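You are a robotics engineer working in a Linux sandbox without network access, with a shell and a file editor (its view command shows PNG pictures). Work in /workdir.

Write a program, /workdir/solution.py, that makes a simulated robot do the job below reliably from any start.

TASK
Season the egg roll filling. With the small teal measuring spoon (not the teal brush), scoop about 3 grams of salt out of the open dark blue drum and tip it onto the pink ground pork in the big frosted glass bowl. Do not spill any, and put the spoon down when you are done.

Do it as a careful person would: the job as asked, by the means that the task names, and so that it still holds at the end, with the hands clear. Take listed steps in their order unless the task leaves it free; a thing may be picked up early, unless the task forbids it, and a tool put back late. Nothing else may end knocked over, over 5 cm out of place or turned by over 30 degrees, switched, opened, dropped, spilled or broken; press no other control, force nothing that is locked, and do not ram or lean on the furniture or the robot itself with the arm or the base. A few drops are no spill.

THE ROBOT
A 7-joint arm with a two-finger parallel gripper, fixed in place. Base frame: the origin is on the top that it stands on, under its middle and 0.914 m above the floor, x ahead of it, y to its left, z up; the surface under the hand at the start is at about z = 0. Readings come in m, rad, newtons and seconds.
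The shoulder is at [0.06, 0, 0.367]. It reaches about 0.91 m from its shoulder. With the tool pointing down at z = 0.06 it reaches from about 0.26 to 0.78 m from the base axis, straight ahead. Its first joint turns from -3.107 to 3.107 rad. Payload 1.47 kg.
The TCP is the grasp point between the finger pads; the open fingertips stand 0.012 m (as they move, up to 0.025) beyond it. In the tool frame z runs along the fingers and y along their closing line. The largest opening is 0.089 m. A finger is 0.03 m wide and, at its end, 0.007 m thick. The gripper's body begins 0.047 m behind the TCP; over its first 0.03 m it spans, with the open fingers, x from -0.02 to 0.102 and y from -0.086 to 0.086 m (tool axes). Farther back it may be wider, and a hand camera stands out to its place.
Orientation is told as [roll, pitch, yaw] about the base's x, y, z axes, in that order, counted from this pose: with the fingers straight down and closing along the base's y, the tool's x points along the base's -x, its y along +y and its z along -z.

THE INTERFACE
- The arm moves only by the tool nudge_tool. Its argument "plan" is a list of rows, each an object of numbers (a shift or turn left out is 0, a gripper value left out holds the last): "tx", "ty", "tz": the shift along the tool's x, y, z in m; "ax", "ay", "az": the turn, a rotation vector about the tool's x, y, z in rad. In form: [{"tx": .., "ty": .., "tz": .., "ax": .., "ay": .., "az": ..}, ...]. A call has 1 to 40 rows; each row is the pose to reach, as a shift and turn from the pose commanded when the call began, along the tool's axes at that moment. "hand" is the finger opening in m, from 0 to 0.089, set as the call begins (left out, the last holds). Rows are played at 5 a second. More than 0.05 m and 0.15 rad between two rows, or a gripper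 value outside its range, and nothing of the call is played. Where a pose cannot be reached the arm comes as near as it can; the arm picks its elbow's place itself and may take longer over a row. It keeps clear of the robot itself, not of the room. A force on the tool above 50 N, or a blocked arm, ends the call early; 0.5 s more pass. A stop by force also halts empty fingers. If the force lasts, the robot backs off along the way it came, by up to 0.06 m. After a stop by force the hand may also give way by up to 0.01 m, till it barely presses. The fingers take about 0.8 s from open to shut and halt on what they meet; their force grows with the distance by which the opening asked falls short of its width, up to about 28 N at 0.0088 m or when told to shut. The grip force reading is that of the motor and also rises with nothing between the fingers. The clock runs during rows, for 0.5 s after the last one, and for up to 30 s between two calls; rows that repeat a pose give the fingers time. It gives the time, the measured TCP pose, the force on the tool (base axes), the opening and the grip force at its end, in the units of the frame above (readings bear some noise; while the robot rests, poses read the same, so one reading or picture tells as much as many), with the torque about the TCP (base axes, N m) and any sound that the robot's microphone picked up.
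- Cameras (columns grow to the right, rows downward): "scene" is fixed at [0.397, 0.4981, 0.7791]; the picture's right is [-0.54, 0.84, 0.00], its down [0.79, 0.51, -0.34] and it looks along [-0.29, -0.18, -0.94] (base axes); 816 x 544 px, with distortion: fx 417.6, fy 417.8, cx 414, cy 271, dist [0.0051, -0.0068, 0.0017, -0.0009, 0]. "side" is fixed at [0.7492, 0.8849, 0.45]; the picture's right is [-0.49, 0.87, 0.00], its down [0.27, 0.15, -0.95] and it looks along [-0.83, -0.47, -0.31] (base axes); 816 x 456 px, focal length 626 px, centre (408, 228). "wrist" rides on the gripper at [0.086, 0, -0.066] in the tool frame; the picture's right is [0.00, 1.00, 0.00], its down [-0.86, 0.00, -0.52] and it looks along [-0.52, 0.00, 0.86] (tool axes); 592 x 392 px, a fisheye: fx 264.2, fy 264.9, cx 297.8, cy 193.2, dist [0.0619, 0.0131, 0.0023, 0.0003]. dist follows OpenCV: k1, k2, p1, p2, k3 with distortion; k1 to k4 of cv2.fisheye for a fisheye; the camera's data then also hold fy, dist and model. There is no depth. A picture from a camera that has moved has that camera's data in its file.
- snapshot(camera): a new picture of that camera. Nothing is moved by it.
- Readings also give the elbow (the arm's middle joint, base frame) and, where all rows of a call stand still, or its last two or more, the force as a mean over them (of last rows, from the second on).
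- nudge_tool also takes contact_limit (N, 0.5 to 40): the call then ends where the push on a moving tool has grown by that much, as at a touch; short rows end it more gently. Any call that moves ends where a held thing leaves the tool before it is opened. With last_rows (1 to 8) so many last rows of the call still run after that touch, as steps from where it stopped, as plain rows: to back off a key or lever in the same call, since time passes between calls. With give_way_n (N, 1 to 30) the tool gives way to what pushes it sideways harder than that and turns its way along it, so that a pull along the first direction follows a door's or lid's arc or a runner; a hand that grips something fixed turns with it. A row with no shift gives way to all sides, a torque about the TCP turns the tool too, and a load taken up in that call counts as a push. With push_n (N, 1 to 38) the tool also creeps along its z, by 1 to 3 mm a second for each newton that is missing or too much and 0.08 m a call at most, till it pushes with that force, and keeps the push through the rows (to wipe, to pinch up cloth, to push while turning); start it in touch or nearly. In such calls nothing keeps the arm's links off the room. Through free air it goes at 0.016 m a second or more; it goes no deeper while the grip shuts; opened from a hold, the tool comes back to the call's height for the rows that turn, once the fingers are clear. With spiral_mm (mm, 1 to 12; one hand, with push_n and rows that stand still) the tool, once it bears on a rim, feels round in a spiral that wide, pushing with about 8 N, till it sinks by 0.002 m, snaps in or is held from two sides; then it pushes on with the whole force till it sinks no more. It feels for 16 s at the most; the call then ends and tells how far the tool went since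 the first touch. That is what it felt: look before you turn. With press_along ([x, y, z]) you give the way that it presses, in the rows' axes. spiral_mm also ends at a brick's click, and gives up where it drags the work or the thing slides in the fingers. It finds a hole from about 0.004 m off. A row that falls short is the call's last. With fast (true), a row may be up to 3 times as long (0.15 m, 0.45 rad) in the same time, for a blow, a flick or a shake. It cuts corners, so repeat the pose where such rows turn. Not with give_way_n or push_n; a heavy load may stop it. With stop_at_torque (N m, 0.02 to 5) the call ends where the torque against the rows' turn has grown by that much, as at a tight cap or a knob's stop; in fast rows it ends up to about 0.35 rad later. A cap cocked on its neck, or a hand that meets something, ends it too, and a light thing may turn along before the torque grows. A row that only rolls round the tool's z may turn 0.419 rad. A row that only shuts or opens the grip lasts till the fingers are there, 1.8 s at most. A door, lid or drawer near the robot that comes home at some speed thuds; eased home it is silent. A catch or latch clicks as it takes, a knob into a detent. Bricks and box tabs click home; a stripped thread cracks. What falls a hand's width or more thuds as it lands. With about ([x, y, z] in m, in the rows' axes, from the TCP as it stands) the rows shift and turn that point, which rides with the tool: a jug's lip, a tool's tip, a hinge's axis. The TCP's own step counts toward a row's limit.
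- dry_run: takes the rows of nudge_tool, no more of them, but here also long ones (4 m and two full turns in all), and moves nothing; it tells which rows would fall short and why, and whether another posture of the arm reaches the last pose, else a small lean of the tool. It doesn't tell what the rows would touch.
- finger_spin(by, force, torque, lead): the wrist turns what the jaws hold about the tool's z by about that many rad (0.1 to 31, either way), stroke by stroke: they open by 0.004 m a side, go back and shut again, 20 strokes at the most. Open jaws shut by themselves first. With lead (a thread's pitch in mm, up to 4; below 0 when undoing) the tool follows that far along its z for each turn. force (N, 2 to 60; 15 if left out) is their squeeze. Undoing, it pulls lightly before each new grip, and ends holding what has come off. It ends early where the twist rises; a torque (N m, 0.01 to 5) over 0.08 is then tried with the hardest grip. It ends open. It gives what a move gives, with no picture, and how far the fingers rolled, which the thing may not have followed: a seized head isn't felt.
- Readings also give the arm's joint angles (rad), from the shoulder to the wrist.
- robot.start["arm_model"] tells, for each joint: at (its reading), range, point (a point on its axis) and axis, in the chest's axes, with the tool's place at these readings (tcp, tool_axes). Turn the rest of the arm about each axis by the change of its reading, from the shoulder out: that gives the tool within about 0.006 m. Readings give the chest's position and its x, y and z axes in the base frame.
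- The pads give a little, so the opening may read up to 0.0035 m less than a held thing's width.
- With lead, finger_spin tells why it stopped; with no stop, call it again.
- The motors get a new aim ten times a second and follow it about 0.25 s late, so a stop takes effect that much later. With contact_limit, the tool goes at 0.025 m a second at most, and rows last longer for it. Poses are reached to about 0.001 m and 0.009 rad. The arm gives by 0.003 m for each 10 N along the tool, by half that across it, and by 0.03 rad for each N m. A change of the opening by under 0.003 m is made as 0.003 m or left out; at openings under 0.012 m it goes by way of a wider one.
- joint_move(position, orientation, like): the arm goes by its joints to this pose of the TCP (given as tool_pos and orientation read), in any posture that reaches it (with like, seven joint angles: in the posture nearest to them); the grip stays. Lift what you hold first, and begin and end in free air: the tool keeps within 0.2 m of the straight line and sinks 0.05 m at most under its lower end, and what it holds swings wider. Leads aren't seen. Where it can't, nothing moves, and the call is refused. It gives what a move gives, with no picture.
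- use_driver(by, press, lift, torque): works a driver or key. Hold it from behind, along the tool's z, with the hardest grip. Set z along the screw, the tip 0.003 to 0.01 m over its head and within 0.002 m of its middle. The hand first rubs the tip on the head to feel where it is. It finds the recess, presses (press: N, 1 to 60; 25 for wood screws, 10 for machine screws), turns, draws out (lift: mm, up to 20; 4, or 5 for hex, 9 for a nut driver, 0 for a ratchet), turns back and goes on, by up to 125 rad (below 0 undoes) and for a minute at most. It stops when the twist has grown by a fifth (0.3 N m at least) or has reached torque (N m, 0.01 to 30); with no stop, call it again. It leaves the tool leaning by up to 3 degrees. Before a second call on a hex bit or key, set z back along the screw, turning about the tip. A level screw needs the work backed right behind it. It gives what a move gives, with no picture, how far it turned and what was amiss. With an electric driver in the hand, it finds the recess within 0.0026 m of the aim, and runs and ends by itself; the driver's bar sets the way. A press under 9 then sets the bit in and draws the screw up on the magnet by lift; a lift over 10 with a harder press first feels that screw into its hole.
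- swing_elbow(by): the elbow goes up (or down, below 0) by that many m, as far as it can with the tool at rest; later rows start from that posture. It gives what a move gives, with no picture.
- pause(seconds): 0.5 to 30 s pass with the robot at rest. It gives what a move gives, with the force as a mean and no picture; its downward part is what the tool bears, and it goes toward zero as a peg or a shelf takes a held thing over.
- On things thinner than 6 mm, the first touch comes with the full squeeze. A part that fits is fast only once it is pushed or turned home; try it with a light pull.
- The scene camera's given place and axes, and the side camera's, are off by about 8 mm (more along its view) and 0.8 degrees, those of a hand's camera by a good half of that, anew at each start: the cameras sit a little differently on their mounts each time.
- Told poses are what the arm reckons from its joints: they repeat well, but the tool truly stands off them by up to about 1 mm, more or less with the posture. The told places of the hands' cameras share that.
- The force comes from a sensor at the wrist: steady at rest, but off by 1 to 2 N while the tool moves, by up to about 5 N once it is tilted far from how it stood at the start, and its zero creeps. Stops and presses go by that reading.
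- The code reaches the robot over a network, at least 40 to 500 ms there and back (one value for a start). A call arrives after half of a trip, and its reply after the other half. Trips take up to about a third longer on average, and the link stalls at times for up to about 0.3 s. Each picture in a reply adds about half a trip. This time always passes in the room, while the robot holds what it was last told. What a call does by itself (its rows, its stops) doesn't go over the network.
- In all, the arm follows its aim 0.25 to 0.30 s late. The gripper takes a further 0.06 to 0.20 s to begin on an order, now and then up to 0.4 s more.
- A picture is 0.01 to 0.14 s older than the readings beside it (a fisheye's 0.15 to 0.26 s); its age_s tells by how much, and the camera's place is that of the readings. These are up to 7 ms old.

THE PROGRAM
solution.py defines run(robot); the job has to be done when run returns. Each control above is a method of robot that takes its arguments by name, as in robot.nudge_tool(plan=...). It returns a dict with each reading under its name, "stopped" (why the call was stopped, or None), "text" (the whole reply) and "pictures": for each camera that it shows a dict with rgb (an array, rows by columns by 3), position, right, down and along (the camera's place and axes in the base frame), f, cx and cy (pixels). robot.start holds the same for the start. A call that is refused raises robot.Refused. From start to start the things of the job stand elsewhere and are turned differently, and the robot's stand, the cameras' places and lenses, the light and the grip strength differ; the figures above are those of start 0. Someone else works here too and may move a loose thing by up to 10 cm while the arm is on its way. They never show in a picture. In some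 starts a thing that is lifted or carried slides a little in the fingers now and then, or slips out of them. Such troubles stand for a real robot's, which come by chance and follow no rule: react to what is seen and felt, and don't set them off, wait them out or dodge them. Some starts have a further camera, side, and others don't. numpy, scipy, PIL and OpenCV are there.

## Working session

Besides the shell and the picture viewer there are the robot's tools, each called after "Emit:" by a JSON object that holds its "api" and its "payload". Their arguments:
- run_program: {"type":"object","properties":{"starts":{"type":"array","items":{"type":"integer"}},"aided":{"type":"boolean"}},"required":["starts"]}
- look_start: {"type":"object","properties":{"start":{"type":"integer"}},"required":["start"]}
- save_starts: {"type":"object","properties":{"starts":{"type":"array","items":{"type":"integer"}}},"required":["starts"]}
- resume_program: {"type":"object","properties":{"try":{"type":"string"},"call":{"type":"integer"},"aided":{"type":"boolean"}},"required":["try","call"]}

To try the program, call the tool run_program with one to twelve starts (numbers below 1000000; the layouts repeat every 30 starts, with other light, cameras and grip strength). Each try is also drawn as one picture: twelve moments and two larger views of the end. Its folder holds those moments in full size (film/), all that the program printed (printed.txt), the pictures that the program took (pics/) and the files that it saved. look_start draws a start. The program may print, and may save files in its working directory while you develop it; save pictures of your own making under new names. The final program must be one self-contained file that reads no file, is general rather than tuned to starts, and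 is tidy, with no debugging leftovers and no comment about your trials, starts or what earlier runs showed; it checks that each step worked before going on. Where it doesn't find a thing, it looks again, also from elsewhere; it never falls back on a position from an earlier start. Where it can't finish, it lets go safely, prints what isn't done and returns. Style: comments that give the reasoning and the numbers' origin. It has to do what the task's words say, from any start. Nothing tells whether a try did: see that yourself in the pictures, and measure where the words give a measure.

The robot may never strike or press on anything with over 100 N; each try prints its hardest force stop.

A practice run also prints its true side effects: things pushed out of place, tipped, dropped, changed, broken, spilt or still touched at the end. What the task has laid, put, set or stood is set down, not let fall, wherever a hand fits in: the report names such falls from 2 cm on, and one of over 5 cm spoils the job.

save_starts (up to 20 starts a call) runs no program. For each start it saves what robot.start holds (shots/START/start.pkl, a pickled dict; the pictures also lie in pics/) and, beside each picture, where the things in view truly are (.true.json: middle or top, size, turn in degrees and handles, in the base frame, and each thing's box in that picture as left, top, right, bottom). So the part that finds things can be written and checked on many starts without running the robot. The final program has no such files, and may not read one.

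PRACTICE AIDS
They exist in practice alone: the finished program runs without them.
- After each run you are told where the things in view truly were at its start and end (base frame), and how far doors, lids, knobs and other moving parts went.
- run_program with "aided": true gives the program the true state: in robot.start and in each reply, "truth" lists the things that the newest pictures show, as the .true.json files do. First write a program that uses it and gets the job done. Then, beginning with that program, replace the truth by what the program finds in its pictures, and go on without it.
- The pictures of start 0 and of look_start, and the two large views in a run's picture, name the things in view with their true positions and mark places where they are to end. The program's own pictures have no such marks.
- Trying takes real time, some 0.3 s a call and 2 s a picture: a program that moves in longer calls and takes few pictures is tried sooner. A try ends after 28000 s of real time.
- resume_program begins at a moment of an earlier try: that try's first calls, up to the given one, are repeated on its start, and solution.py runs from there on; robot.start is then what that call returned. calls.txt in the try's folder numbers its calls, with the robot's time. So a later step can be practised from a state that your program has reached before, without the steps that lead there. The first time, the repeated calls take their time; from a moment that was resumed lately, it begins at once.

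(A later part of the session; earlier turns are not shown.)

```bash
cd /workdir && cat src/h_plan.py
```

```text
# ------------------------------------------------------------------ planning

HELD_GAP = 0.016
SPARE_GAP = 0.011   # 5 mm on each side of the spoon: a wider opening needs more room for its fingers
PEEP_GAP = 0.045   # open enough for the camera to see the spoon between the fingers
TIPPED = rad(138)   # the grains cling: most leave at 110 degrees, the last at 135
SCOOP_DIPS = ((rad(55), 0.0), (rad(38), 0.3))   # with their costs; the flatter one reaches farther
DEEPEST = 0.018

Task = namedtuple("Task", "poses cost note")   # poses of the tool, the first one in free air
Plan = namedtuple("Plan", "merit lead task posture end")   # lead: the way to the task, None for a swing
Grasp = namedtuple("Grasp", "back azimuth lean roll")   # back from the cup; azimuth from the spoon's


def tool_azimuth(pose):
    return azimuth_of(pose.R[:, 1]) + np.pi / 2


def grasp_gap(grasp):
    return SPARE_GAP + (handle_width(grasp.back) if grasp.back else 2 * CUP_RADIUS)


def grasp_pose(spoon, grasp):
    """The tool with the lowest corner of its pads beside the grasped spot, on what bears the spoon."""
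    R = tool_axes(azimuth_of(spoon.R[:, 0]) + grasp.azimuth, grasp.lean, grasp.roll)
    gap = grasp_gap(grasp)
    corner = R @ pad_corner(gap, grasp.lean)
    lowest = (np.vstack(finger_parts(gap)) @ R[2]).min()
    spot = spoon.apply([-grasp.back, 0, 0])
    ground = spot[2] - 0.012 if is_raised(spoon) else spoon.apply(SPOON_BODY)[:, 2].min()
    return Pose(level(spot - corner, ground - lowest), R)


def scoop_path(drum, salt, azimuth, dip, depth):
    """Poses of the spoon for a stroke across the drum with the cup's middle that deep in the salt.

    It goes in steeply, as the handle has to pass the near rim, moves towards the far wall and
    levels out while it rises. A nod then sheds grains that perch on the lip and would fall off on
    the way, and a tilt back rolls the rest to the middle. It begins and ends level over the drum."""
    first, last, slope = (np.interp(dip, rad([38, 55]), pair)
                          for pair in ((0.013, -0.003), (0.024, 0.016), rad([35, 42])))
    stroke = [(first - 0.008, salt + 0.018, dip), (first, salt - depth + 0.004, dip), (last, salt - depth, slope),
              (last + 0.002, salt + 0.002, rad(33)), (0.02, salt + 0.017, rad(22)), (0.016, DRUM_TOP, rad(14))]
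    nod = [(0.006, DRUM_TOP + 0.002, rad(38)), (0.005, DRUM_TOP + 0.008, rad(38)), (0.005, DRUM_TOP + 0.02, 0)]
    tilt_back = [(0.0, DRUM_TOP + 0.04, rad(-20)), (0.0, DRUM_TOP + 0.045, rad(-20))]
    rest = [(0.0, DRUM_TOP + 0.035, 0)]
    keys = rest + stroke + nod + tilt_back + rest
    return [Pose(level(drum + ahead * heading(azimuth), z), spoon_axes(azimuth, down)) for ahead, z, down in keys]


class Planner:
    """Finds ways for the tool that are clear of the room and that the arm can follow."""

    def __init__(self, model, room, daring=0.0):
        self.model, self.room, self.daring = model, room, daring
        self.body = np.vstack(body_parts())
        self.fingers = cache(lambda gap: np.vstack(finger_parts(HELD_GAP)[2::3] if gap is None else finger_parts(gap)))

    def room_left(self, poses, gap, hold=None):
        """What is left between the hand and the room on this way, beyond a margin that is 2 mm
        for fingers and spoon, which have to come close to things, and 6 mm for the rest.

        With no gap, the fingers' ends are left out: they go into the drum, which is solid in the map."""
        poses = poses[:1] + fill_in(poses, 0.015, 0.1)
        p, R = np.array([pose.p for pose in poses]), np.array([pose.R.T for pose in poses])
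        near = np.vstack([self.fingers(gap), hold.apply(SPOON_BODY)]) if hold else self.fingers(gap)
        near, body = near @ R + p[:, None], self.body @ R + p[:, None]
        if body[..., 2].min() < 0.01:
            return -1.0
        return self.daring + min(self.room.clearance(near).min() - 0.002, self.room.clearance(body).min() - 0.006)

    def forearm_clear(self, track):
        """For each path of a track, whether forearm and wrist stay off the room. The housings of
        their joints stand out from the line through them by up to 0.06 m."""
        joints = self.model.forward(track.reshape(-1, 7))[2]
        line = np.concatenate([np.linspace(joints[:, 3], joints[:, 5], 6), [(2 * joints[:, 5] + joints[:, 6]) / 3]])
        return (self.room.clearance(line) > 0.07).all(0).reshape(track.shape[:2]).all(0)

    def transits(self, a, b, gap, hold):
        """Ways from a to b, turning either way round, each at the lowest height that is clear."""
        shoulder = self.model.shoulder
        short = wrap(tool_azimuth(b) - tool_azimuth(a))
        rest = turn_vector(a.R.T @ turn(-UP * short) @ b.R)
        bearing = azimuth_of(a.p - shoulder)
        sweep = wrap(azimuth_of(b.p - shoulder) - bearing)
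        ways = []
        for swing in (short, short - np.copysign(2 * np.pi, short)):
            if abs(swing) > rad(300):
                continue
            shares = np.linspace(0, 1, 2 + int(max(abs(swing), 3 * abs(sweep)) / 0.7))
            radii = np.linspace(apart(a.p, shoulder), apart(b.p, shoulder), len(shares))
            across = [Pose(shoulder + radius * heading(bearing + share * sweep),
                           turn(UP * swing * share) @ a.R @ turn(rest * share))
                      for share, radius in zip(shares, radii)]
            for z in np.arange(max(a.p[2], b.p[2]), TRAVEL + 0.06, 0.03):
                way = [pose.at_height(z) for pose in across]
                if self.room_left(way, gap, hold) > 0.022:
                    ways.append(way)
                    break
        return ways

    def rank(self, leads, tasks, starts):
        """Plans for those of the ways that can be followed from their postures, the best first."""
        if not tasks:
            return []
        track, freedom = self.model.trace(np.array(starts), [(lead or []) + task.poses
                                                             for lead, task in zip(leads, tasks)])
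        travel = np.abs(np.diff(track, axis=0)).max(2).sum(0)
        usable = (freedom > 0.05) & self.forearm_clear(track)
        flipped = track[-1, :, 5] < -0.7   # a wrist bent backwards has little range left for the work
        merit = np.minimum(freedom, 0.45) - 0.02 * travel - 0.2 * flipped
        plans = [Plan(merit[i] - tasks[i].cost, leads[i], tasks[i], starts[i], track[-1, i])
                 for i in np.flatnonzero(usable)]
        return sorted(plans, key=lambda plan: -plan.merit)

    def by_transit(self, tasks, pose, posture, gap, hold):
        """Plans that carry the tool from the pose to a task on a path of our own."""
        pairs = [([pose] + way, task) for task in tasks for way in self.transits(pose, task.poses[0], gap, hold)]
        return self.rank([lead for lead, _ in pairs], [task for _, task in pairs], [posture] * len(pairs))

    def by_swing(self, tasks):
        """Plans that begin high above a task, in whichever posture suits it."""
        if not tasks:
            return []
        tasks = [task._replace(poses=[task.poses[0].at_height(max(TRAVEL, task.poses[0].p[2]))] + task.poses)
                 for task in tasks]
        seeds = np.array([self.model.seeds(task.poses[0].p) for task in tasks])
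        owner = np.repeat(np.arange(len(tasks)), seeds.shape[1])
        q, there = self.model.solve(seeds.reshape(-1, 7), np.array([tasks[i].poses[0].p for i in owner]),
                                    np.array([tasks[i].poses[0].R for i in owner]), 30, ease=0.3)
        kept = np.flatnonzero(there & (np.abs(q[:, 2]) < 1.2) & (q[:, 1] > -1.2))   # elbow up
        kept = kept[np.argsort(np.abs(q[kept, 2]))]   # of like postures, keep the most upright
        kept = kept[np.unique(np.column_stack([owner, np.rint(q[:, 4:] / 1.5)])[kept], axis=0, return_index=True)[1]]
        return self.rank([None] * len(kept), [tasks[i] for i in owner[kept]], q[kept])

    def approaches(self, pose, gap, hold, cost, note):
        """Tasks that come down on a pose at the counter: from straight above, or at a slant from
        the side. Their last 25 mm are straight down."""
        if self.room_left([pose, pose.shifted(0.025 * UP)], gap, hold) < 0:
            return []
        tasks = []
        for aside in (0.0, 0.06, 0.12):
            for way in rad(np.arange(0, 360 if aside else 1, 45)):
                entry = pose.shifted(0.13 * UP + aside * heading(way))
                poses = [entry, pose.shifted(0.025 * UP), pose]
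                left = self.room_left(poses, gap, hold)
                if left > 0 and self.room_left([entry.at_height(TRAVEL), entry], PEEP_GAP, hold) > 0.005:
                    tasks.append(Task(poses, cost + aside + 25 * max(0.012 - left, 0), note))
            if tasks and apart(pose.p, self.model.shoulder) > 0.3:   # nearer, the arm may need a slant
                break
        return sorted(tasks, key=lambda task: task.cost)[:8]

    def grasps(self, spoon, choices):
        """Tasks that take the lying spoon by one of the choices, which are pairs of grasp and cost."""
        tasks = []
        for grasp, cost in choices:
            pose = grasp_pose(spoon, grasp)
            hold = None if is_raised(spoon) else pose.inv() @ spoon   # the map can't part it from what it lies on
            tasks += self.approaches(pose, grasp_gap(grasp), hold, cost, grasp)
        return sorted(tasks, key=lambda task: task.cost)[:120]

    def grasp_room(self, spoon, choices):
        """The most room that one of the grasps has round the lying spoon."""
        return max(self.room_left([grasp_pose(spoon, grasp)], grasp_gap(grasp)) for grasp, _ in choices)

    def slides(self, spoon, choices):
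        """Tasks that draw the spoon, by a corner of the shut fingers pressed into its cup, to where
        one of the grasps has room. The cup is round, so the hand may lean any way that is free."""
        goals = []
        for length, way in product((0.03, 0.05, 0.075, 0.1), rad(np.arange(0, 360, 22.5))):
            path = fill_in([spoon, spoon.shifted(length * heading(way))], 0.01, 1)
            swept = np.array([pose.apply(SPOON_BODY) for pose in path])
            left = self.grasp_room(path[-1], choices) if self.room.clearance(swept).min() > 0.003 else -1
            if left > 0.004:
                rough = self.room.bare_round(np.array([pose.p for pose in path])).min() < 0.01
                goals.append((2 * length + 20 * max(0.02 - left, 0) + 0.3 * rough, path[-1]))
        tasks = []
        for azimuth, lean, roll in product(rad(np.arange(0, 360, 10)), rad([55, 42, 30, -35]), rad([0, -15, 15])):
            R = tool_axes(azimuth, lean, roll)
            pose = Pose(spoon.p - 0.009 * UP - R @ pad_corner(0.0, lean), R)
            for task in self.approaches(pose, 0.0, None, 0.4 * abs(roll), None)[:2]:
                for cost, goal in sorted(goals, key=lambda pair: pair[0])[:8]:
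                    after = [pose.shifted(goal.p - spoon.p + z * UP) for z in (0, 0.13)]
                    if self.room_left([pose] + after, 0.0) > 0:
                        tasks.append(Task(task.poses + after, task.cost + cost, goal))
        return sorted(tasks, key=lambda task: task.cost)[:120]

    def resting_places(self, near, azimuth):
        """Poses for the spoon with 2 cm of bare counter all round, with a cost; the nearest first."""
        spots = plane_grid(near, 0.4, 0.025, CUP_DEPTH).reshape(-1, 3)
        places = []
        for swing in rad(np.arange(-180, 180, 30)):
            R = spoon_axes(azimuth + swing, REST_DIP)
            cups = spots + 0.05 * heading(azimuth + swing)
            free = self.room.bare_round(cups[:, None] + OUTLINE[::4] @ R.T).min(1) >= 0.02
            places += [(2 * apart(spot, near) + 0.06 * abs(swing), Pose(cup, R))
                       for spot, cup in zip(spots[free], cups[free])]
        return sorted(places, key=lambda place: place[0])

    def resting_tilt(self, hold):
        """How the held spoon comes down, as seen from its lying pose. Where it has turned in the
        fingers, one end has to touch first, or the hand would meet the counter before it."""
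        flat = lying(np.zeros(2), 0)
        for tilt in rad([0, 5, -5, 10, -10]):
            spoon = Pose(np.zeros(3), spoon_axes(0, REST_DIP + tilt))
            spoon = spoon.at_height(-spoon.apply(SPOON_BODY)[:, 2].min())
            if (spoon @ hold.inv()).apply(self.body)[:, 2].min() > 0.011:
                break
        return flat.inv() @ spoon

    def scoops(self, drum, salt, hold):
        """Tasks that scoop at the greatest depth, one for each azimuth and dip that is clear."""
        tasks = []
        for azimuth, (dip, cost) in product(rad(np.arange(0, 360, 15)), SCOOP_DIPS):
            poses = [spoon @ hold.inv() for spoon in scoop_path(drum, salt, azimuth, dip, DEEPEST)]
            if self.room_left(poses, None) > 0.006:
                tasks.append(Task(poses, cost, (azimuth, dip)))
        return tasks

    def tips(self, target, highest, hold):
        """Tasks that turn the level spoon over about its cup, which stays above the target.

        The turn ends with the camera under the hand, as the fingers then needn't point upwards.
        The cup rises only as the camera comes down, and by then most of the grains have left."""
        tasks = []
        for azimuth, swing in product(rad(np.arange(0, 360, 40)), rad([-130, -90, -50, -15, 15, 50, 90, 130, 180])):
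            ends = [Pose(target, spoon_axes(azimuth)), Pose(target, spoon_axes(azimuth + swing + np.pi, TIPPED))]
            poses, rise, early = [], 0.0, 0.0
            for spoon in ends[:1] + fill_in(ends, 1, 0.2):
                pose = spoon @ hold.inv()
                while (target[2] + rise <= highest
                       and self.room_left(poses[-1:] + [pose.shifted(rise * UP)], HELD_GAP, hold) < 0.012):
                    rise += 0.01
                poses.append(pose.shifted(rise * UP))
                early = rise if spoon.R[2, 2] > np.cos(rad(118)) else early
            if target[2] + rise <= highest:
                tasks.append(Task(poses, 5 * early + 1.5 * rise, None))
        return tasks
```

```bash
cd /workdir && cat src/d_cam.py src/e_hand.py src/f_spoon.py
```

```text
# ------------------------------------------------------------------ pictures

class View:
    """A picture with its camera's model; mount corrects the told place of the camera."""

    def __init__(self, picture, mount=None):
        self.rgb = np.ascontiguousarray(picture["rgb"])
        u, _, vt = np.linalg.svd(np.column_stack([picture["right"], picture["down"], picture["along"]]))
        self.told = Pose(picture["position"], u @ vt)
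        self.pose = self.told @ mount if mount else self.told
        self.focal = np.array([picture["f"], picture.get("fy", picture["f"])])
        self.middle = np.array([picture["cx"], picture["cy"]])
        self.fisheye = picture.get("model") == "fisheye"
        self.k = np.array(picture.get("dist", np.zeros(5)), float)
        self.usable = np.ones(self.rgb.shape[:2], np.uint8)
        if self.fisheye:   # the corners beyond the lens's circle are black
            v, u = np.indices(self.usable.shape)
            self.usable[np.hypot(u - self.middle[0], v - self.middle[1]) > 1.08 * self.focal[0]] = 0

    def stretch(self, x):
        """The lens's radial factor at the squared angle (fisheye) or squared tangent x. The
        tangential terms of the fixed cameras are left out: these only tell where to look."""
        return np.polyval([*self.k[3::-1], 1] if self.fisheye else [self.k[4], self.k[1], self.k[0], 1], x)

    def pixels(self, points):
        local = (np.asarray(points, float) - self.pose.p) @ self.pose.R
        side = np.hypot(local[..., 0], local[..., 1]) + 1e-12
        out = np.arctan2(side, local[..., 2])
        out = out if self.fisheye else np.tan(np.minimum(out, 1.2))
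        return local[..., :2] * (out * self.stretch(out ** 2) / side)[..., None] * self.focal + self.middle

    def rays(self, pixels):
        xy = (np.asarray(pixels, float) - self.middle) / self.focal
        seen = np.hypot(xy[..., 0], xy[..., 1]) + 1e-12
        out = seen
        for _ in range(10):
            out = seen / self.stretch(out ** 2)
        out = out if self.fisheye else np.arctan(out)
        return np.concatenate([xy * (np.sin(out) / seen)[..., None], np.cos(out)[..., None]], -1) @ self.pose.R.T

    def on_plane(self, pixels, z):
        rays = self.rays(pixels)
        return self.pose.p + rays * ((z - self.pose.p[2]) / np.minimum(rays[..., 2:], -1e-3))

    def sample(self, points, image=None):
        """The picture (or an image made from it) at a 2-D array of points, and where that is valid."""
        uv = self.pixels(points).astype(np.float32)
        values = cv2.remap(self.rgb if image is None else image, uv, None, cv2.INTER_LINEAR)
        return values, cv2.remap(self.usable, uv, None, cv2.INTER_NEAREST) > 0

    def hide(self, solids, by=9):
        """Marks the outlines of convex solids (the hand, what it holds) as showing nothing."""
        hidden = np.zeros_like(self.usable)
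        for points in solids:
            cv2.fillConvexPoly(hidden, cv2.convexHull(self.pixels(points).astype(np.int32)), 1)
        self.usable[cv2.dilate(hidden, np.ones((2 * by + 1,) * 2, np.uint8)) > 0] = 0

    @property
    def grey(self):
        return cv2.cvtColor(self.rgb, cv2.COLOR_RGB2GRAY)


def counter_matches(views):
    """For each pair of views (i, j), the pixels in both that show the same spots of the counter.

    The views are laid flat on z = 0, where the counter's pattern can differ by a small shift only."""
    cell, half, search = 0.0015, 13, 10
    wide = half + search
    grid = plane_grid(np.mean([view.pose.p for view in views], 0), 0.55, cell, 0.0)
    flats, inner = [], []
    for view in views:
        flat, valid = view.sample(grid, view.grey)
        valid &= np.linalg.norm(grid - view.pose.p, axis=2) < 1.5 * view.pose.p[2]
        flats.append(flat)
        inner.append(ndimage.minimum_filter(valid, 2 * wide + 1, mode="constant")[::20, ::20])
    pairs = []
    for i, j in zip(*np.tril_indices(len(views), -1)):
        spots, shifts = [], []
        for x, y in np.argwhere(inner[i] & inner[j]) * 20:
            fit = cv2.matchTemplate(flats[j][x - wide:x + wide + 1, y - wide:y + wide + 1],
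                                    flats[i][x - half:x + half + 1, y - half:y + half + 1], cv2.TM_CCOEFF_NORMED)
            u, v = np.unravel_index(fit.argmax(), fit.shape)
            if fit[u, v] < 0.8 or not (0 < u < 2 * search and 0 < v < 2 * search):
                continue
            before, after = np.array([fit[u - 1, v], fit[u, v - 1]]), np.array([fit[u + 1, v], fit[u, v + 1]])
            bend = 2 * fit[u, v] - before - after
            if bend.min() > 0.04:   # a sharp peak, not a stretch of some edge
                spots.append(grid[x, y])
                shifts.append([*(np.array([u, v]) - search + (after - before) / (2 * bend)) * cell, 0])
        if spots:
            pairs.append((i, j, views[i].pixels(spots), views[j].pixels(np.add(spots, shifts))))
    return pairs


def align(views, mount, mount_free):
    """Corrects the views' poses till they agree on the counter, and gives the camera's mount.

    Each view may be off by the arm's 1 mm. With mount_free, a common part is fitted too: how
    the camera really sits on the hand, which is told to about 4 mm and 0.5 degrees only."""
    def ground(view, pixels):
        spots = view.on_plane(pixels, 0.0)
        reach = spots - view.pose.p
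        slide = np.eye(3)[:2] - (reach[:, :2] / reach[:, 2:])[..., None] * UP
        swing = np.cross(np.eye(3), reach[:, None]).transpose(0, 2, 1)
        return spots[:, :2], np.concatenate([slide @ view.pose.R, slide @ swing @ view.pose.R], 2)

    n = len(views)
    common = [0.005] * 3 + [0.01] * 3 if mount_free else [1e-6] * 6
    prior = 1 / np.array(([0.0007] * 3 + [0.002] * 3) * n + common) ** 2
    x = np.zeros((n + 1, 6))
    for scales in ((4, 3, 2, 1.5, 1), (1, 0.7, 0.5, 0.4, 0.4, 0.4)):   # mm; raised things drop out
        pairs = counter_matches(views)
        for scale in scales:
            H, g = np.diag(prior), prior * x.ravel()
            for i, j, in_i, in_j in pairs:
                (at_i, slope_i), (at_j, slope_j) = ground(views[i], in_i), ground(views[j], in_j)
                gap = at_i - at_j
                weight = 1 / (1 + (gap ** 2).sum(1) / (scale / 1000) ** 2) ** 2 / 0.001 ** 2
                J = np.concatenate([slope_i, -slope_j, slope_i - slope_j], 2)
                own = np.concatenate([np.arange(6) + 6 * k for k in (i, j, n)])
                H[np.ix_(own, own)] += np.einsum("n,nki,nkj->ij", weight, J, J)
                g[own] += np.einsum("n,nki,nk->i", weight, J, gap)
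            x -= np.linalg.solve(H, g).reshape(-1, 6)
            for view, own in zip(views, x[:n] + x[n]):
                view.pose = view.told @ mount @ Pose(own[:3], turn(own[3:]))
    return mount @ Pose(x[n, :3], turn(x[n, 3:]))


def stereo_points(a, b):
    """Points of the surfaces that two views show, matched on a common downward image plane."""
    size, focal = 640, 250.0   # px: 52 degrees to each side at about the fisheye's own sharpness
    base = b.pose.p - a.pose.p
    x = base / np.linalg.norm(base)
    y = np.cross(-UP, x) / np.linalg.norm(np.cross(UP, x))
    v, u = (np.indices((size, size)) - size / 2) / focal
    rays = u[..., None] * x + v[..., None] * y + np.cross(x, y)
    (left, valid), (right, valid_right) = (view.sample(view.pose.p + rays) for view in (a, b))
    spread = focal * np.linalg.norm(base)
    least, count = int(spread / a.pose.p[2]) - 5, 80   # from under the counter up to 0.3 m
    matcher = cv2.StereoSGBM_create(least, count, 5, P1=500, P2=3000, disp12MaxDiff=1, uniquenessRatio=8,
                                    speckleWindowSize=60, speckleRange=1, mode=cv2.STEREO_SGBM_MODE_HH)
    pad = ((0, 0), (least + count, 0), (0, 0))   # the matcher skips that many columns
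    shift = matcher.compute(np.pad(left, pad), np.pad(right, pad))[:, least + count:] / 16
    rows, columns = np.indices(shift.shape)
    inner, inner_right = (ndimage.binary_erosion(m, iterations=4) for m in (valid, valid_right))
    valid = inner & (shift > max(least, 1)) & inner_right[rows, np.clip(columns - shift, 0, size - 1).astype(int)]
    return a.pose.p + rays[valid] * (spread / shift[valid])[:, None]


# ------------------------------------------------------------------ shapes of hand and spoon

CAMERA = np.array([0.086, 0.0, -0.066])   # in the tool frame


def box(x, y, z, spacing=0.011):
    """Points on the faces of a box given by its three ranges."""
    sides = [np.linspace(lo, hi, max(2, int(np.ceil((hi - lo) / spacing)) + 1)) for lo, hi in (x, y, z)]
    points = np.stack(np.meshgrid(*sides, indexing="ij"), -1)
    face = np.ones(points.shape[:3], bool)
    face[1:-1, 1:-1, 1:-1] = False
    return points[face]


def fingertip(gap):
    """How far the fingertips stand beyond the TCP: 0.025 m shut, 0.012 m wide open, and by touch 1.3 mm more."""
    return 0.0263 - 0.013 * (gap / 0.089) ** 2


def pad_corner(gap, lean=1.0):
    """The spot of the pads, in the tool frame, that comes lowest when the hand leans that much."""
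    return np.array([-0.013 * np.clip(lean / rad(15), -1, 1), 0, fingertip(gap)])


def finger_parts(gap):
    """Pad, knuckle and outer link of both fingers in the tool frame, as measured from the side."""
    tip, half = fingertip(gap), gap / 2
    parts = [box((-0.015, 0.015), (half, half + 0.008), (tip - 0.015, tip), 0.008),
             box((-0.015, 0.015), (half, half + 0.019), (tip - 0.072, tip - 0.015)),
             box((-0.006, 0.006), (half + 0.019, 0.056 + 0.35 * gap), (tip - 0.095, tip - 0.055))]
    return parts + [part * [1, -1, 1] for part in parts]


def body_parts():
    """The rest of the hand in the tool frame: shell, rear box, camera, its bracket, and wrist."""
    around = np.array([heading(a) for a in np.arange(0, 2 * np.pi, np.pi / 10)])
    rounded = np.sign(around) * np.abs(around) ** 0.6
    shell = [rounded * [np.interp(z, (-0.157, -0.047), (0.039, 0.027)), 0.055, 0] + UP * z
             for z in np.linspace(-0.157, -0.047, 10)]
    wrist = [around * 0.043 + UP * z for z in np.arange(-0.27, -0.16, 0.015)]
    camera = box((-0.013, 0.013), (-0.016, 0.016), (-0.014, 0.014)) @ turn([0, rad(31), 0]) + [0.096, 0, -0.083]
    return [np.vstack(shell), box((-0.06, -0.03), (-0.02, 0.02), (-0.13, -0.087)), camera,
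            np.linspace([0.04, 0, -0.13], [0.09, 0, -0.098], 6), np.vstack(wrist)]


# The spoon's frame: origin in the middle of the cup's rim, axes as in spoon_axes. The sizes are
# measured in close pictures; the handle's top lies in the plane of the rim.
CUP_RADIUS, CUP_DEPTH = 0.0155, 0.0145
REST_DIP = rad(-5)   # lying on the counter, it rests on the cup's bottom and the handle's end


def lying(cup, azimuth):
    """The pose of the spoon on the counter."""
    return Pose(level(cup, CUP_DEPTH), spoon_axes(azimuth, REST_DIP))


def is_raised(spoon):
    """Whether it lies on or in something taller than the cutting board, as it may after a fall."""
    return spoon.p[2] > 0.04


def handle_width(back):
    return np.interp(back, (0.015, 0.106), (0.0104, 0.0166))


def handle_outline():
    side = [[-back, handle_width(back) / 2, 0] for back in np.linspace(0.018, 0.102, 15)]
    end = [[-0.1062, 0, 0] + 0.0083 * heading(a) for a in rad(np.arange(90, 271, 20))]
    return np.vstack([side, end, np.multiply(side[::-1], [1, -1, 1])])


# Points round the spoon's edge in its own frame, in order; and fewer of them, with the cup's underside.
CUP_OUTLINE = np.array([CUP_RADIUS * heading(a) for a in rad(np.arange(-150, 151, 10))])
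OUTLINE = np.vstack([CUP_OUTLINE, handle_outline()])
SPOON_BODY = np.vstack([OUTLINE[::2], CUP_OUTLINE[::3] * 0.7 - UP * 0.009, [-UP * CUP_DEPTH]])


# ------------------------------------------------------------------ seeing the spoon

# How far the spoon may be off a guess, along and about its own axes (m, rad).
LYING = np.array([0.01, 0.01, 1e-5, 1e-4, 1e-4, 0.1])
LEVEL = np.array([0.01, 0.01, 0.01, 0.01, 0.03, 0.1])
FALLEN = np.array([0.01, 0.01, 0.02, 0.1, 0.3, 0.1])
HELD = np.array([0.01, 0.002, 0.0002, 0.03, 0.05, 0.03])   # it can only slide along its handle and droop


def teal(view):
    """How far red lies below green and blue, in grey levels and as a share of the brightness.

    The spoon has a share of about 0.7, or 0.3 through the glass; grey things have about 0."""
    r, g, b = cv2.GaussianBlur(view.rgb.astype(np.float32), (0, 0), 0.7).transpose(2, 0, 1)
    excess = np.minimum(g, b) - r
    return excess, excess / (np.maximum(g, b) + 12)


def teal_edge_distance(view):
    """Pixels from the edge of teal things, below zero inside. The edge lies at half the excess."""
    excess, share = teal(view)
    strong = np.where(share > 0.22, excess, 0)
    inside = (excess > 0.45 * cv2.dilate(strong, np.ones((5, 5)))) & (cv2.dilate(strong, np.ones((3, 3))) > 12)
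    inside = ndimage.binary_fill_holes(inside)
    signed = ndimage.distance_transform_edt(~inside) - ndimage.distance_transform_edt(inside)
    return ndimage.gaussian_filter(signed - 0.5 * np.sign(signed), 0.7)


def fit_spoon(views, guess, slack, pivot=None):
    """Moves the spoon's outline onto the teal edges in the views.

    slack is how far it may be off the guess, along and about its own axes; it turns about the
    pivot, or else about its cup. Gives the pose and, for each view, the share of the outline in
    sight that lies on an edge."""
    about = np.zeros(3) if pivot is None else guess.inv().apply(pivot)
    fields = [teal_edge_distance(view) for view in views]
    seen = [view.sample(guess.apply(OUTLINE)[None])[1][0] for view in views]

    def pose_at(x):
        R = turn(x[3:] * slack[3:])
        return guess @ Pose(about + R @ (x[:3] * slack[:3] - about), R)

    def misses(x):
        points = pose_at(x).apply(OUTLINE)
        return [ndimage.map_coordinates(field, view.pixels(points[ok]).T[::-1], order=1, mode="nearest")
                for view, field, ok in zip(views, fields, seen)]

    def cost(x, scale):
        miss = np.concatenate(misses(x))
        return np.concatenate([miss / np.hypot(1, miss / scale), x])   # hidden stretches stop pulling

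    x = np.zeros(6)
    for scale in (12, 4, 1.2):   # px
        x = least_squares(cost, x, args=(scale,), max_nfev=30).x
    return pose_at(x), np.array([(np.abs(m) < 1.3).sum() / max(len(m), 0.6 * len(OUTLINE)) for m in misses(x)])


def spoon_shapes(view, z):
    """Poses at the height z where the view shows a teal patch of about the spoon's shape."""
    cell, half = 0.002, 0.075
    excess, share = teal(view)
    grid = plane_grid(view.pose.p, 0.7, cell, z)
    flat, valid = view.sample(grid, np.where(share > 0.18, excess, 0).astype(np.float32))
    flat *= valid
    patches, count = ndimage.label(flat > 25)
    found = []
    for index in range(1, count + 1):
        spots, weights = grid[patches == index], flat[patches == index]
        if not 0.0007 < len(spots) * cell ** 2 < 0.005:   # m2; the spoon covers 0.002
            continue
        middle = spots.mean(0)
        long_way = azimuth_of(np.linalg.svd(spots - middle, full_matrices=False)[2][0])
        near = view.sample(plane_grid(middle, half + 0.04, cell, z), excess)[0].clip(0, np.median(weights))
        best = (0, None)
        for azimuth in np.add.outer([0, np.pi], rad(np.arange(-6, 7, 3))).ravel() + long_way:
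            shape = np.zeros((2 * round(half / cell) + 1,) * 2, np.uint8)
            edge = ((OUTLINE + [0.05, 0, 0]) @ spoon_axes(azimuth).T)[:, 1::-1] / cell + len(shape) // 2
            cv2.fillPoly(shape, [np.rint(edge * 16).astype(np.int32)], 255, cv2.LINE_AA, 4)
            fit = cv2.matchTemplate(near, shape.astype(np.float32), cv2.TM_CCOEFF_NORMED)
            shift = (np.array(np.unravel_index(fit.argmax(), fit.shape)) - len(fit) // 2) * cell
            if fit.max() > best[0]:
                cup = level(middle[:2] + shift, z) + 0.05 * heading(azimuth)
                best = (fit.max(), Pose(cup, spoon_axes(azimuth, REST_DIP)))
        if best[0] > 0.55:
            found.append(best)
    return found


def find_spoon(views, vessel=None):
    """The pose of the spoon that at least two of the views agree on, or None.

    It is looked for on the counter and the board; or, given a vessel's place, fallen into that.
    The brush is teal too, but has another outline and leans in its cup."""
    z, slack, least = (0.01, LEVEL, 0.75) if vessel is None else (FOOD_TOP, FALLEN, 0.85)
    tried, best = [], (0, None)
    for _, guess in sorted((guess for view in views for guess in spoon_shapes(view, z)), key=lambda pair: -pair[0]):
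        if any(apart(guess.p, other.p) < 0.015 for other in tried) or len(tried) > 5:
            continue
        tried.append(guess)
        pose, shares = fit_spoon(views, guess, slack)
        clear = [view for view, share in zip(views, shares) if share > least]
        likely = not is_raised(pose) if vessel is None else is_raised(pose) and apart(pose.p, vessel) < BOWL_RADIUS
        if likely and len(clear) >= 2 and np.sort(shares)[-2:].sum() > best[0]:
            flat = pose.p[2] < CUP_DEPTH + 0.01   # on the counter, whose height is known better than it is seen
            pose = lying(pose.p, azimuth_of(pose.R[:, 0])) if flat else pose
            best = (np.sort(shares)[-2:].sum(), fit_spoon(clear, pose, LYING if flat else slack)[0])
    return best[1]


def count_grains(view, spoon):
    """How many grains lie in the level cup, to about one grain.

    It is the mean of two counts that err in different ways: the bright spots of a grain's size
    (6 mm), and the area that isn't teal, of which each grain covers 24.4 mm2."""
    cell = 0.0003
    grid = plane_grid([0, 0], CUP_RADIUS + 0.004, cell, 0)
    from_rim = CUP_RADIUS - np.linalg.norm(grid, axis=2)
    flat, valid = view.sample(spoon.apply(grid))
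    inside = valid & (from_rim > 0.001)
    red = flat[..., 0].astype(float)
    ratio = red / (flat[..., 1:].mean(2) + 5)
    bare = np.percentile(ratio[from_rim > 0.001], 15)   # the cup's own colour in this light
    white = (ratio - bare) / (1 - bare)
    area = ndimage.binary_opening(inside & (white > 0.55), iterations=3).sum() * cell ** 2
    spots = -ndimage.gaussian_laplace(red * (from_rim > cell), 0.0012 / cell)
    near = np.linalg.norm(plane_grid([0, 0], 6, 1, 0), axis=2) <= 6
    peaks = (spots == ndimage.maximum_filter(spots, footprint=near)) & (spots > 0) & inside
    return (area / 24.4e-6 + (peaks & (ndimage.gaussian_filter(white, 2) > 0.75)).sum()) / 2
```

```bash
cd /workdir && cat src/g_room.py; cat tr.py; cat ed.py
```

```text
# ------------------------------------------------------------------ the counter and what is on it

# Sizes of the two vessels, measured in stereo pictures; both rims are level circles.
DRUM_RADIUS, DRUM_TOP = 0.045, 0.128
BOWL_RADIUS, BOWL_TOP = 0.168, 0.141
FOOD_RADIUS, FOOD_TOP = 0.125, 0.115


def rim_near(views, guess, radius, z, half):
    """The middle of the level circle near the guess that the views' edges follow best, and how well.

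    Each edge votes with its direction alone, so the faint rim of the glass counts like any other.
    At the rim's height only the rim falls in the same place in all views."""
    cell = radius / 45 if radius < 0.1 else 0.0015
    grid = plane_grid(guess, half + radius + 4 * cell, cell, z)
    votes, count = np.zeros(grid.shape[:2], complex), np.zeros(grid.shape[:2])
    for view in views:
        flat, valid = view.sample(grid, view.grey)
        light = np.log(flat + 10.0)
        slope = sum(ndimage.gaussian_filter(light, 1.0, order) * unit for order, unit in (((1, 0), 1), ((0, 1), 1j)))
        valid = ndimage.binary_erosion(valid, iterations=3, border_value=1)
        votes += valid * slope ** 2 / (np.abs(slope) ** 2 + 0.02 ** 2)
        count += valid
    votes /= np.maximum(count, 1)
    ring = plane_grid([0, 0], radius + 4 * cell, cell, 0) @ [1, 1j, 0]
    weight = np.exp(-0.5 * ((np.abs(ring) - radius) / (1.2 * cell)) ** 2)
    fit = fftconvolve(votes, weight * np.exp(-2j * np.angle(ring)) / weight.sum(), "valid").real
    peak = np.unravel_index(fit.argmax(), fit.shape)
    return level(np.add(guess[:2], (np.array(peak) - len(fit) // 2) * cell), 0.0), fit.max()


class Room:
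    """Heights over the counter, from stereo pairs, and how far any point is from what stands there."""

    CELL = 0.005
    FLAT = 0.007   # m: the stereo heights of the bare counter stay under this

    def __init__(self, stations, centre):
        self.views = [view for station in stations for view in station]
        self.grid = plane_grid(centre, 1.25, self.CELL, 0.0)
        pairs = [pair for station in stations for pair in zip(station, station[1:] + station)]
        self.eyes, self.clouds = [a.pose.p for a, _ in pairs], [stereo_points(a, b) for a, b in pairs]
        self.heights = self.tops(self.clouds)
        self.floor = self.tops([cloud[cloud[:, 2] < 0.035] for cloud in self.clouds])   # under overhangs too

    def index(self, points):
        return (np.asarray(points)[..., :2] - self.grid[0, 0, :2]) / self.CELL

    def cells(self, points):
        return tuple(np.clip(np.rint(self.index(points)).astype(int), 0, len(self.grid) - 1).T)

    def ceilings(self):
        """How high each spot can be at most, as lines of sight of two clouds have passed over it."""
        levels = np.arange(0.02, 0.37, 0.02)
        passes = np.zeros(levels.shape + self.heights.shape, np.uint8)
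        for eye, cloud in zip(self.eyes, self.clouds):
            for layer, z in zip(passes, levels):
                rays = cloud[cloud[:, 2] < z - 0.015] - eye
                layer[self.cells(eye + rays * (z - eye[2]) / rays[:, 2:])] += 1
        passes[-1] = 2
        return ndimage.grey_opening(levels[(passes >= 2).argmax(0)], 5) - 0.03   # tall things are 25 mm wide

    def tops(self, clouds):
        """The height that two clouds, and a third of all that saw the spot, reach; -1 where unseen."""
        layers = np.full((len(clouds),) + self.grid.shape[:2], -1, np.float32)
        for layer, points in zip(layers, clouds):
            np.maximum.at(layer, self.cells(points), points[:, 2])
        rank = np.maximum(1, (layers > -1).sum(0) // 3)
        tops = np.take_along_axis(-np.sort(-layers, 0), rank[None], 0)[0]
        usual = ndimage.median_filter(tops, 3)
        return np.where((usual < tops) | (tops == -1), usual, tops)   # lone spikes are mismatches

    def distances(self, place):
        return np.linalg.norm(self.grid[..., :2] - place[:2], axis=2)

    def share(self, inner, outer, low, high):
        """For each spot, the share of a ring about it that has heights between low and high."""
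        ring = np.linalg.norm(plane_grid([0, 0], outer, self.CELL, 0), axis=2)
        ring = (ring >= inner) & (ring <= outer)
        return fftconvolve((self.heights > low) & (self.heights < high), ring / ring.sum(), "same")

    def peaks(self, score, least):
        """The places of the best scores, at least 0.1 m apart."""
        places = []
        while score.max() > least and len(places) < 5:
            places.append(self.grid[np.unravel_index(score.argmax(), score.shape)])
            score = np.where(self.distances(places[-1]) < 0.1, 0, score)
        return places

    def nearest_views(self, place, count=6):
        return sorted(self.views, key=lambda view: apart(view.pose.p, place))[:count]

    def bowl_guesses(self):
        """Places with a wide heap of food just under the height of the bowl's rim."""
        return self.peaks(self.share(0, FOOD_RADIUS - 0.01, 0.09, 0.15) - self.share(0, BOWL_RADIUS, 0.16, 1), 0.3)

    def drum_guesses(self):
        """Places with a small raised floor, the salt, that stand clear of other tall things."""
        return self.peaks(self.share(0, 0.035, 0.05, 0.135) - self.share(0.06, 0.08, 0.05, 1), 0.4)

    def vessel(self, guesses, radius, top):
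        """The guess, refined, at which a rim of that size is. True rims fit by 0.5 to 0.8, others by under 0.3."""
        fits = [rim_near(self.nearest_views(guess), guess, radius, top, 0.02 + radius / 4) for guess in guesses]
        return max(((fit, place) for place, fit in fits if fit > 0.4), key=lambda pair: pair[0], default=(0, None))[1]

    def salt_level(self, drum):
        return float(np.median(self.heights[(self.distances(drum) < 0.03) & (self.heights > 0)]))

    def take_out(self, spoon):
        """Clears the spoon from the map, down to what lies round it."""
        covered = np.zeros(self.heights.shape, np.uint8)
        cv2.fillPoly(covered, [np.rint(self.index(spoon.apply(OUTLINE))[:, ::-1]).astype(np.int32)], 1)
        near = ndimage.distance_transform_edt(covered == 0) * self.CELL < 0.012
        for heights in (self.heights, self.floor):
            heights[near & (heights < spoon.p[2] + 0.008)] = max(spoon.p[2] - CUP_DEPTH - 0.004, 0)

    def carry_over(self, old, new, radius):
        """Follows a vessel that someone has moved."""
        spots = np.argwhere(self.distances(old) < radius + 0.012)
        tops = self.heights[tuple(spots.T)]
        self.heights[tuple(spots.T)] = 0.02
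        moved = tuple((spots + np.rint((new - old)[:2] / self.CELL).astype(int)).T)
        self.heights[moved] = np.maximum(self.heights[moved], tops)

    def settle(self, bowl, drum, spoon):
        """Works out the distance to the nearest thing, and to the edge of the bare counter.

        Stereo sees the glass badly, and the hand may have to reach under its rim. So the bowl
        goes in as a solid of its own, by its outline as seen from the side. To get a fallen spoon
        out, it is hollow instead, down to 25 mm deep in the loose food."""
        heights = self.heights.copy()
        # What was not seen, and the top of what is tall, counts as high as it could be.
        unsure = (heights == -1) | (heights > 0.1)
        heights[unsure] = np.maximum(heights, np.maximum(self.ceilings(), self.FLAT))[unsure]
        filled = FOOD_TOP - 0.025 if is_raised(spoon) else BOWL_TOP + 0.005
        for place, radius, top in ((np.zeros(2), 0.2, 0.12), (bowl, FOOD_RADIUS, filled)):   # the robot, the food
            heights[(self.distances(place) < radius) & (heights > top)] = top
        under_rim = (self.distances(bowl) >= FOOD_RADIUS) & (self.distances(bowl) < BOWL_RADIUS + 0.015)
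        heights[under_rim] = np.where(self.floor > -1, self.floor, 0.017)[under_rim]
        heights[self.distances(drum) < DRUM_RADIUS + self.CELL / 2] = DRUM_TOP
        self.bare = ndimage.distance_transform_edt(np.abs(heights) < self.FLAT - 0.002) * self.CELL

        self.corner = np.maximum(np.rint(self.index((bowl + drum + spoon.p) / 3)).astype(int) - 125, 0)
        part = tuple(slice(first, first + 250) for first in self.corner)
        z = np.arange(0, 0.36, self.CELL)
        wall = np.interp(z, (0.016, 0.04, 0.07, 0.1, BOWL_TOP), (0.07, 0.1, 0.125, 0.146, BOWL_RADIUS))
        solid = heights[part][..., None] > np.maximum(z - self.CELL / 2, self.FLAT)
        # The robot's plate, 0.28 by 0.35 m, stands out from its round foot 0.07 m over the counter.
        plate = (np.abs(self.grid[..., :2] - [0, 0.045]) < [0.152, 0.187]).all(2) & (heights < 0.125)
        solid[(plate & (self.distances(np.zeros(2)) > 0.135))[part]] &= z > 0.065
        outside = self.distances(bowl)[part][..., None] - wall
        solid |= (outside < 0.005) & (z < np.where(outside < -0.008, filled, BOWL_TOP + 0.005))
        inside = ndimage.distance_transform_edt(solid) - solid
        self.field = ((ndimage.distance_transform_edt(~solid) - inside) * self.CELL).astype(np.float32)

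    def clearance(self, points):
        """Distance of each point from all that stands on the counter; the counter itself aside."""
        where = np.concatenate([self.index(points) - self.corner, points[..., 2:] / self.CELL], -1)
        inside = ndimage.map_coordinates(self.field, np.moveaxis(where, -1, 0), order=1, mode="nearest")
        return np.maximum(inside, points[..., 2] - 0.36)

    def bare_round(self, points):
        """How far the bare counter reaches round each point."""
        return ndimage.map_coordinates(self.bare, np.moveaxis(self.index(points), -1, 0), order=0)


def pork_spot(views, bowl):
    """The middle of the pork, or None.

    Colour casts and glare can make the pork white, so it is told from its neighbours: on the
    scale from green (scallion) to purple (onion) it lies between them, and it is the one wide,
    even patch there."""
    cell = 0.002
    grid = plane_grid(bowl, BOWL_RADIUS, cell, FOOD_TOP)
    food = np.linalg.norm(grid[..., :2] - bowl[:2], axis=2) < FOOD_RADIUS - 0.005
    total, count = np.zeros(food.shape), np.zeros(food.shape)
    for view in views:
        flat, valid = view.sample(grid)
        valid &= food
        if valid.sum() > 0.7 * food.sum():
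            r, g, b = cv2.GaussianBlur(flat.astype(np.float32), (0, 0), 2).transpose(2, 0, 1)
            purple = (b - g + 0.2 * (r - g)) / (r + g + b + 30)
            low, middle, high = np.percentile(purple[valid], (15, 50, 85))
            total += valid * (purple - middle) / (high - low + 1e-6)
            count += valid
    if not count.any():
        return None
    purple = total / np.maximum(count, 1)
    disc = np.linalg.norm(plane_grid([0, 0], 0.05, cell, 0), axis=2) <= 0.05   # the pork is 0.11 m wide
    even = max((fftconvolve((count > 0) * np.maximum(1 - np.abs(purple - tone) / 0.6, 0), disc / disc.sum(), "same")
                for tone in np.percentile(purple[count > 0], (25, 35, 45, 55))), key=np.max)
    return grid[even > even.max() - 0.02].mean(0) if even.max() > 0.6 else None
def trace(cls,name):
    f=getattr(cls,name)
    def g(self,*a,**k):
        try: r=f(self,*a,**k)
        except Trouble as e:
            if not isinstance(e,Lost): print(f"{self.arm.reading['t']:.0f} {name}!",end='; ')
            raise
        x=r
        if isinstance(r,Plan):
            n=r.task.note
            if isinstance(n,tuple) and isinstance(n[1],Pose): n=[n[0],*n[1].p[:2]]
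            x=f"{r.merit:.2f} {'sw' if r.lead is None else 'tr'} {'' if n is None else np.round(n.p[:2] if isinstance(n,Pose) else n,2).tolist()}".replace(', ',',')
        elif name=='find_spoon_again': x=np.round(self.spoon.p[:2],3).tolist()
        elif isinstance(r,(float,np.ndarray)): x=round(float(np.linalg.norm(r) if name=='follow' else r)*1000)
        if (r is False and name=='renew_grasp') or (name=='check_spoon_in_hand' and r<0.004) or (name=='follow' and x<4) or (name=='touch_down' and abs(x)<2): return r
        print(f"{self.arm.reading['t']:.0f} {name[:5]} {'' if x is None else x}",end='; ')
        return r
    setattr(cls,name,g)
for n in ('survey','begin','pick','slide','put_down','touch_down','check_spoon_in_hand','follow','turn_over','renew_grasp','find_spoon_again'): trace(Job,n)
_run=run
class Spy:
    def __init__(s,r): s.r=r
    def __getattr__(s,n):
        f=getattr(s.r,n)
        if n not in ('nudge_tool','joint_move'): return f
        def g(**k):
            r=f(**k)
            if r['stopped'] and k.get('contact_limit')!=3 or 'short by' in r['text'] or '50 N' in r['text']:
                print(f"[{r['t']:.0f} {n} z{r['tool_pos'][2]:.3f} {str(r['stopped'])[:50]} {r['text'][r['text'].find('short by')-45:][:80] if 'short by' in r['text'] else ''}]",end=' ')
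            return r
        return g
def run(robot): _run(Spy(robot))
def _wg(self):
    r=_w(self);print(f"w{self.depth*1000:.1f}={r:.2f}",end='; ');return r
_w=Job.weigh;Job.weigh=_wg
def sub(p,*pairs):
    s=open(p).read()
    for a,b in pairs:
        if isinstance(a,tuple): i=s.index(a[0]);j=s.index(a[1],i) if a[1] else len(s);s=s[:i]+b+s[j:]
        else:
            assert a in s,a
            s=s.replace(a,b)
    open(p,'w').write(s)
```

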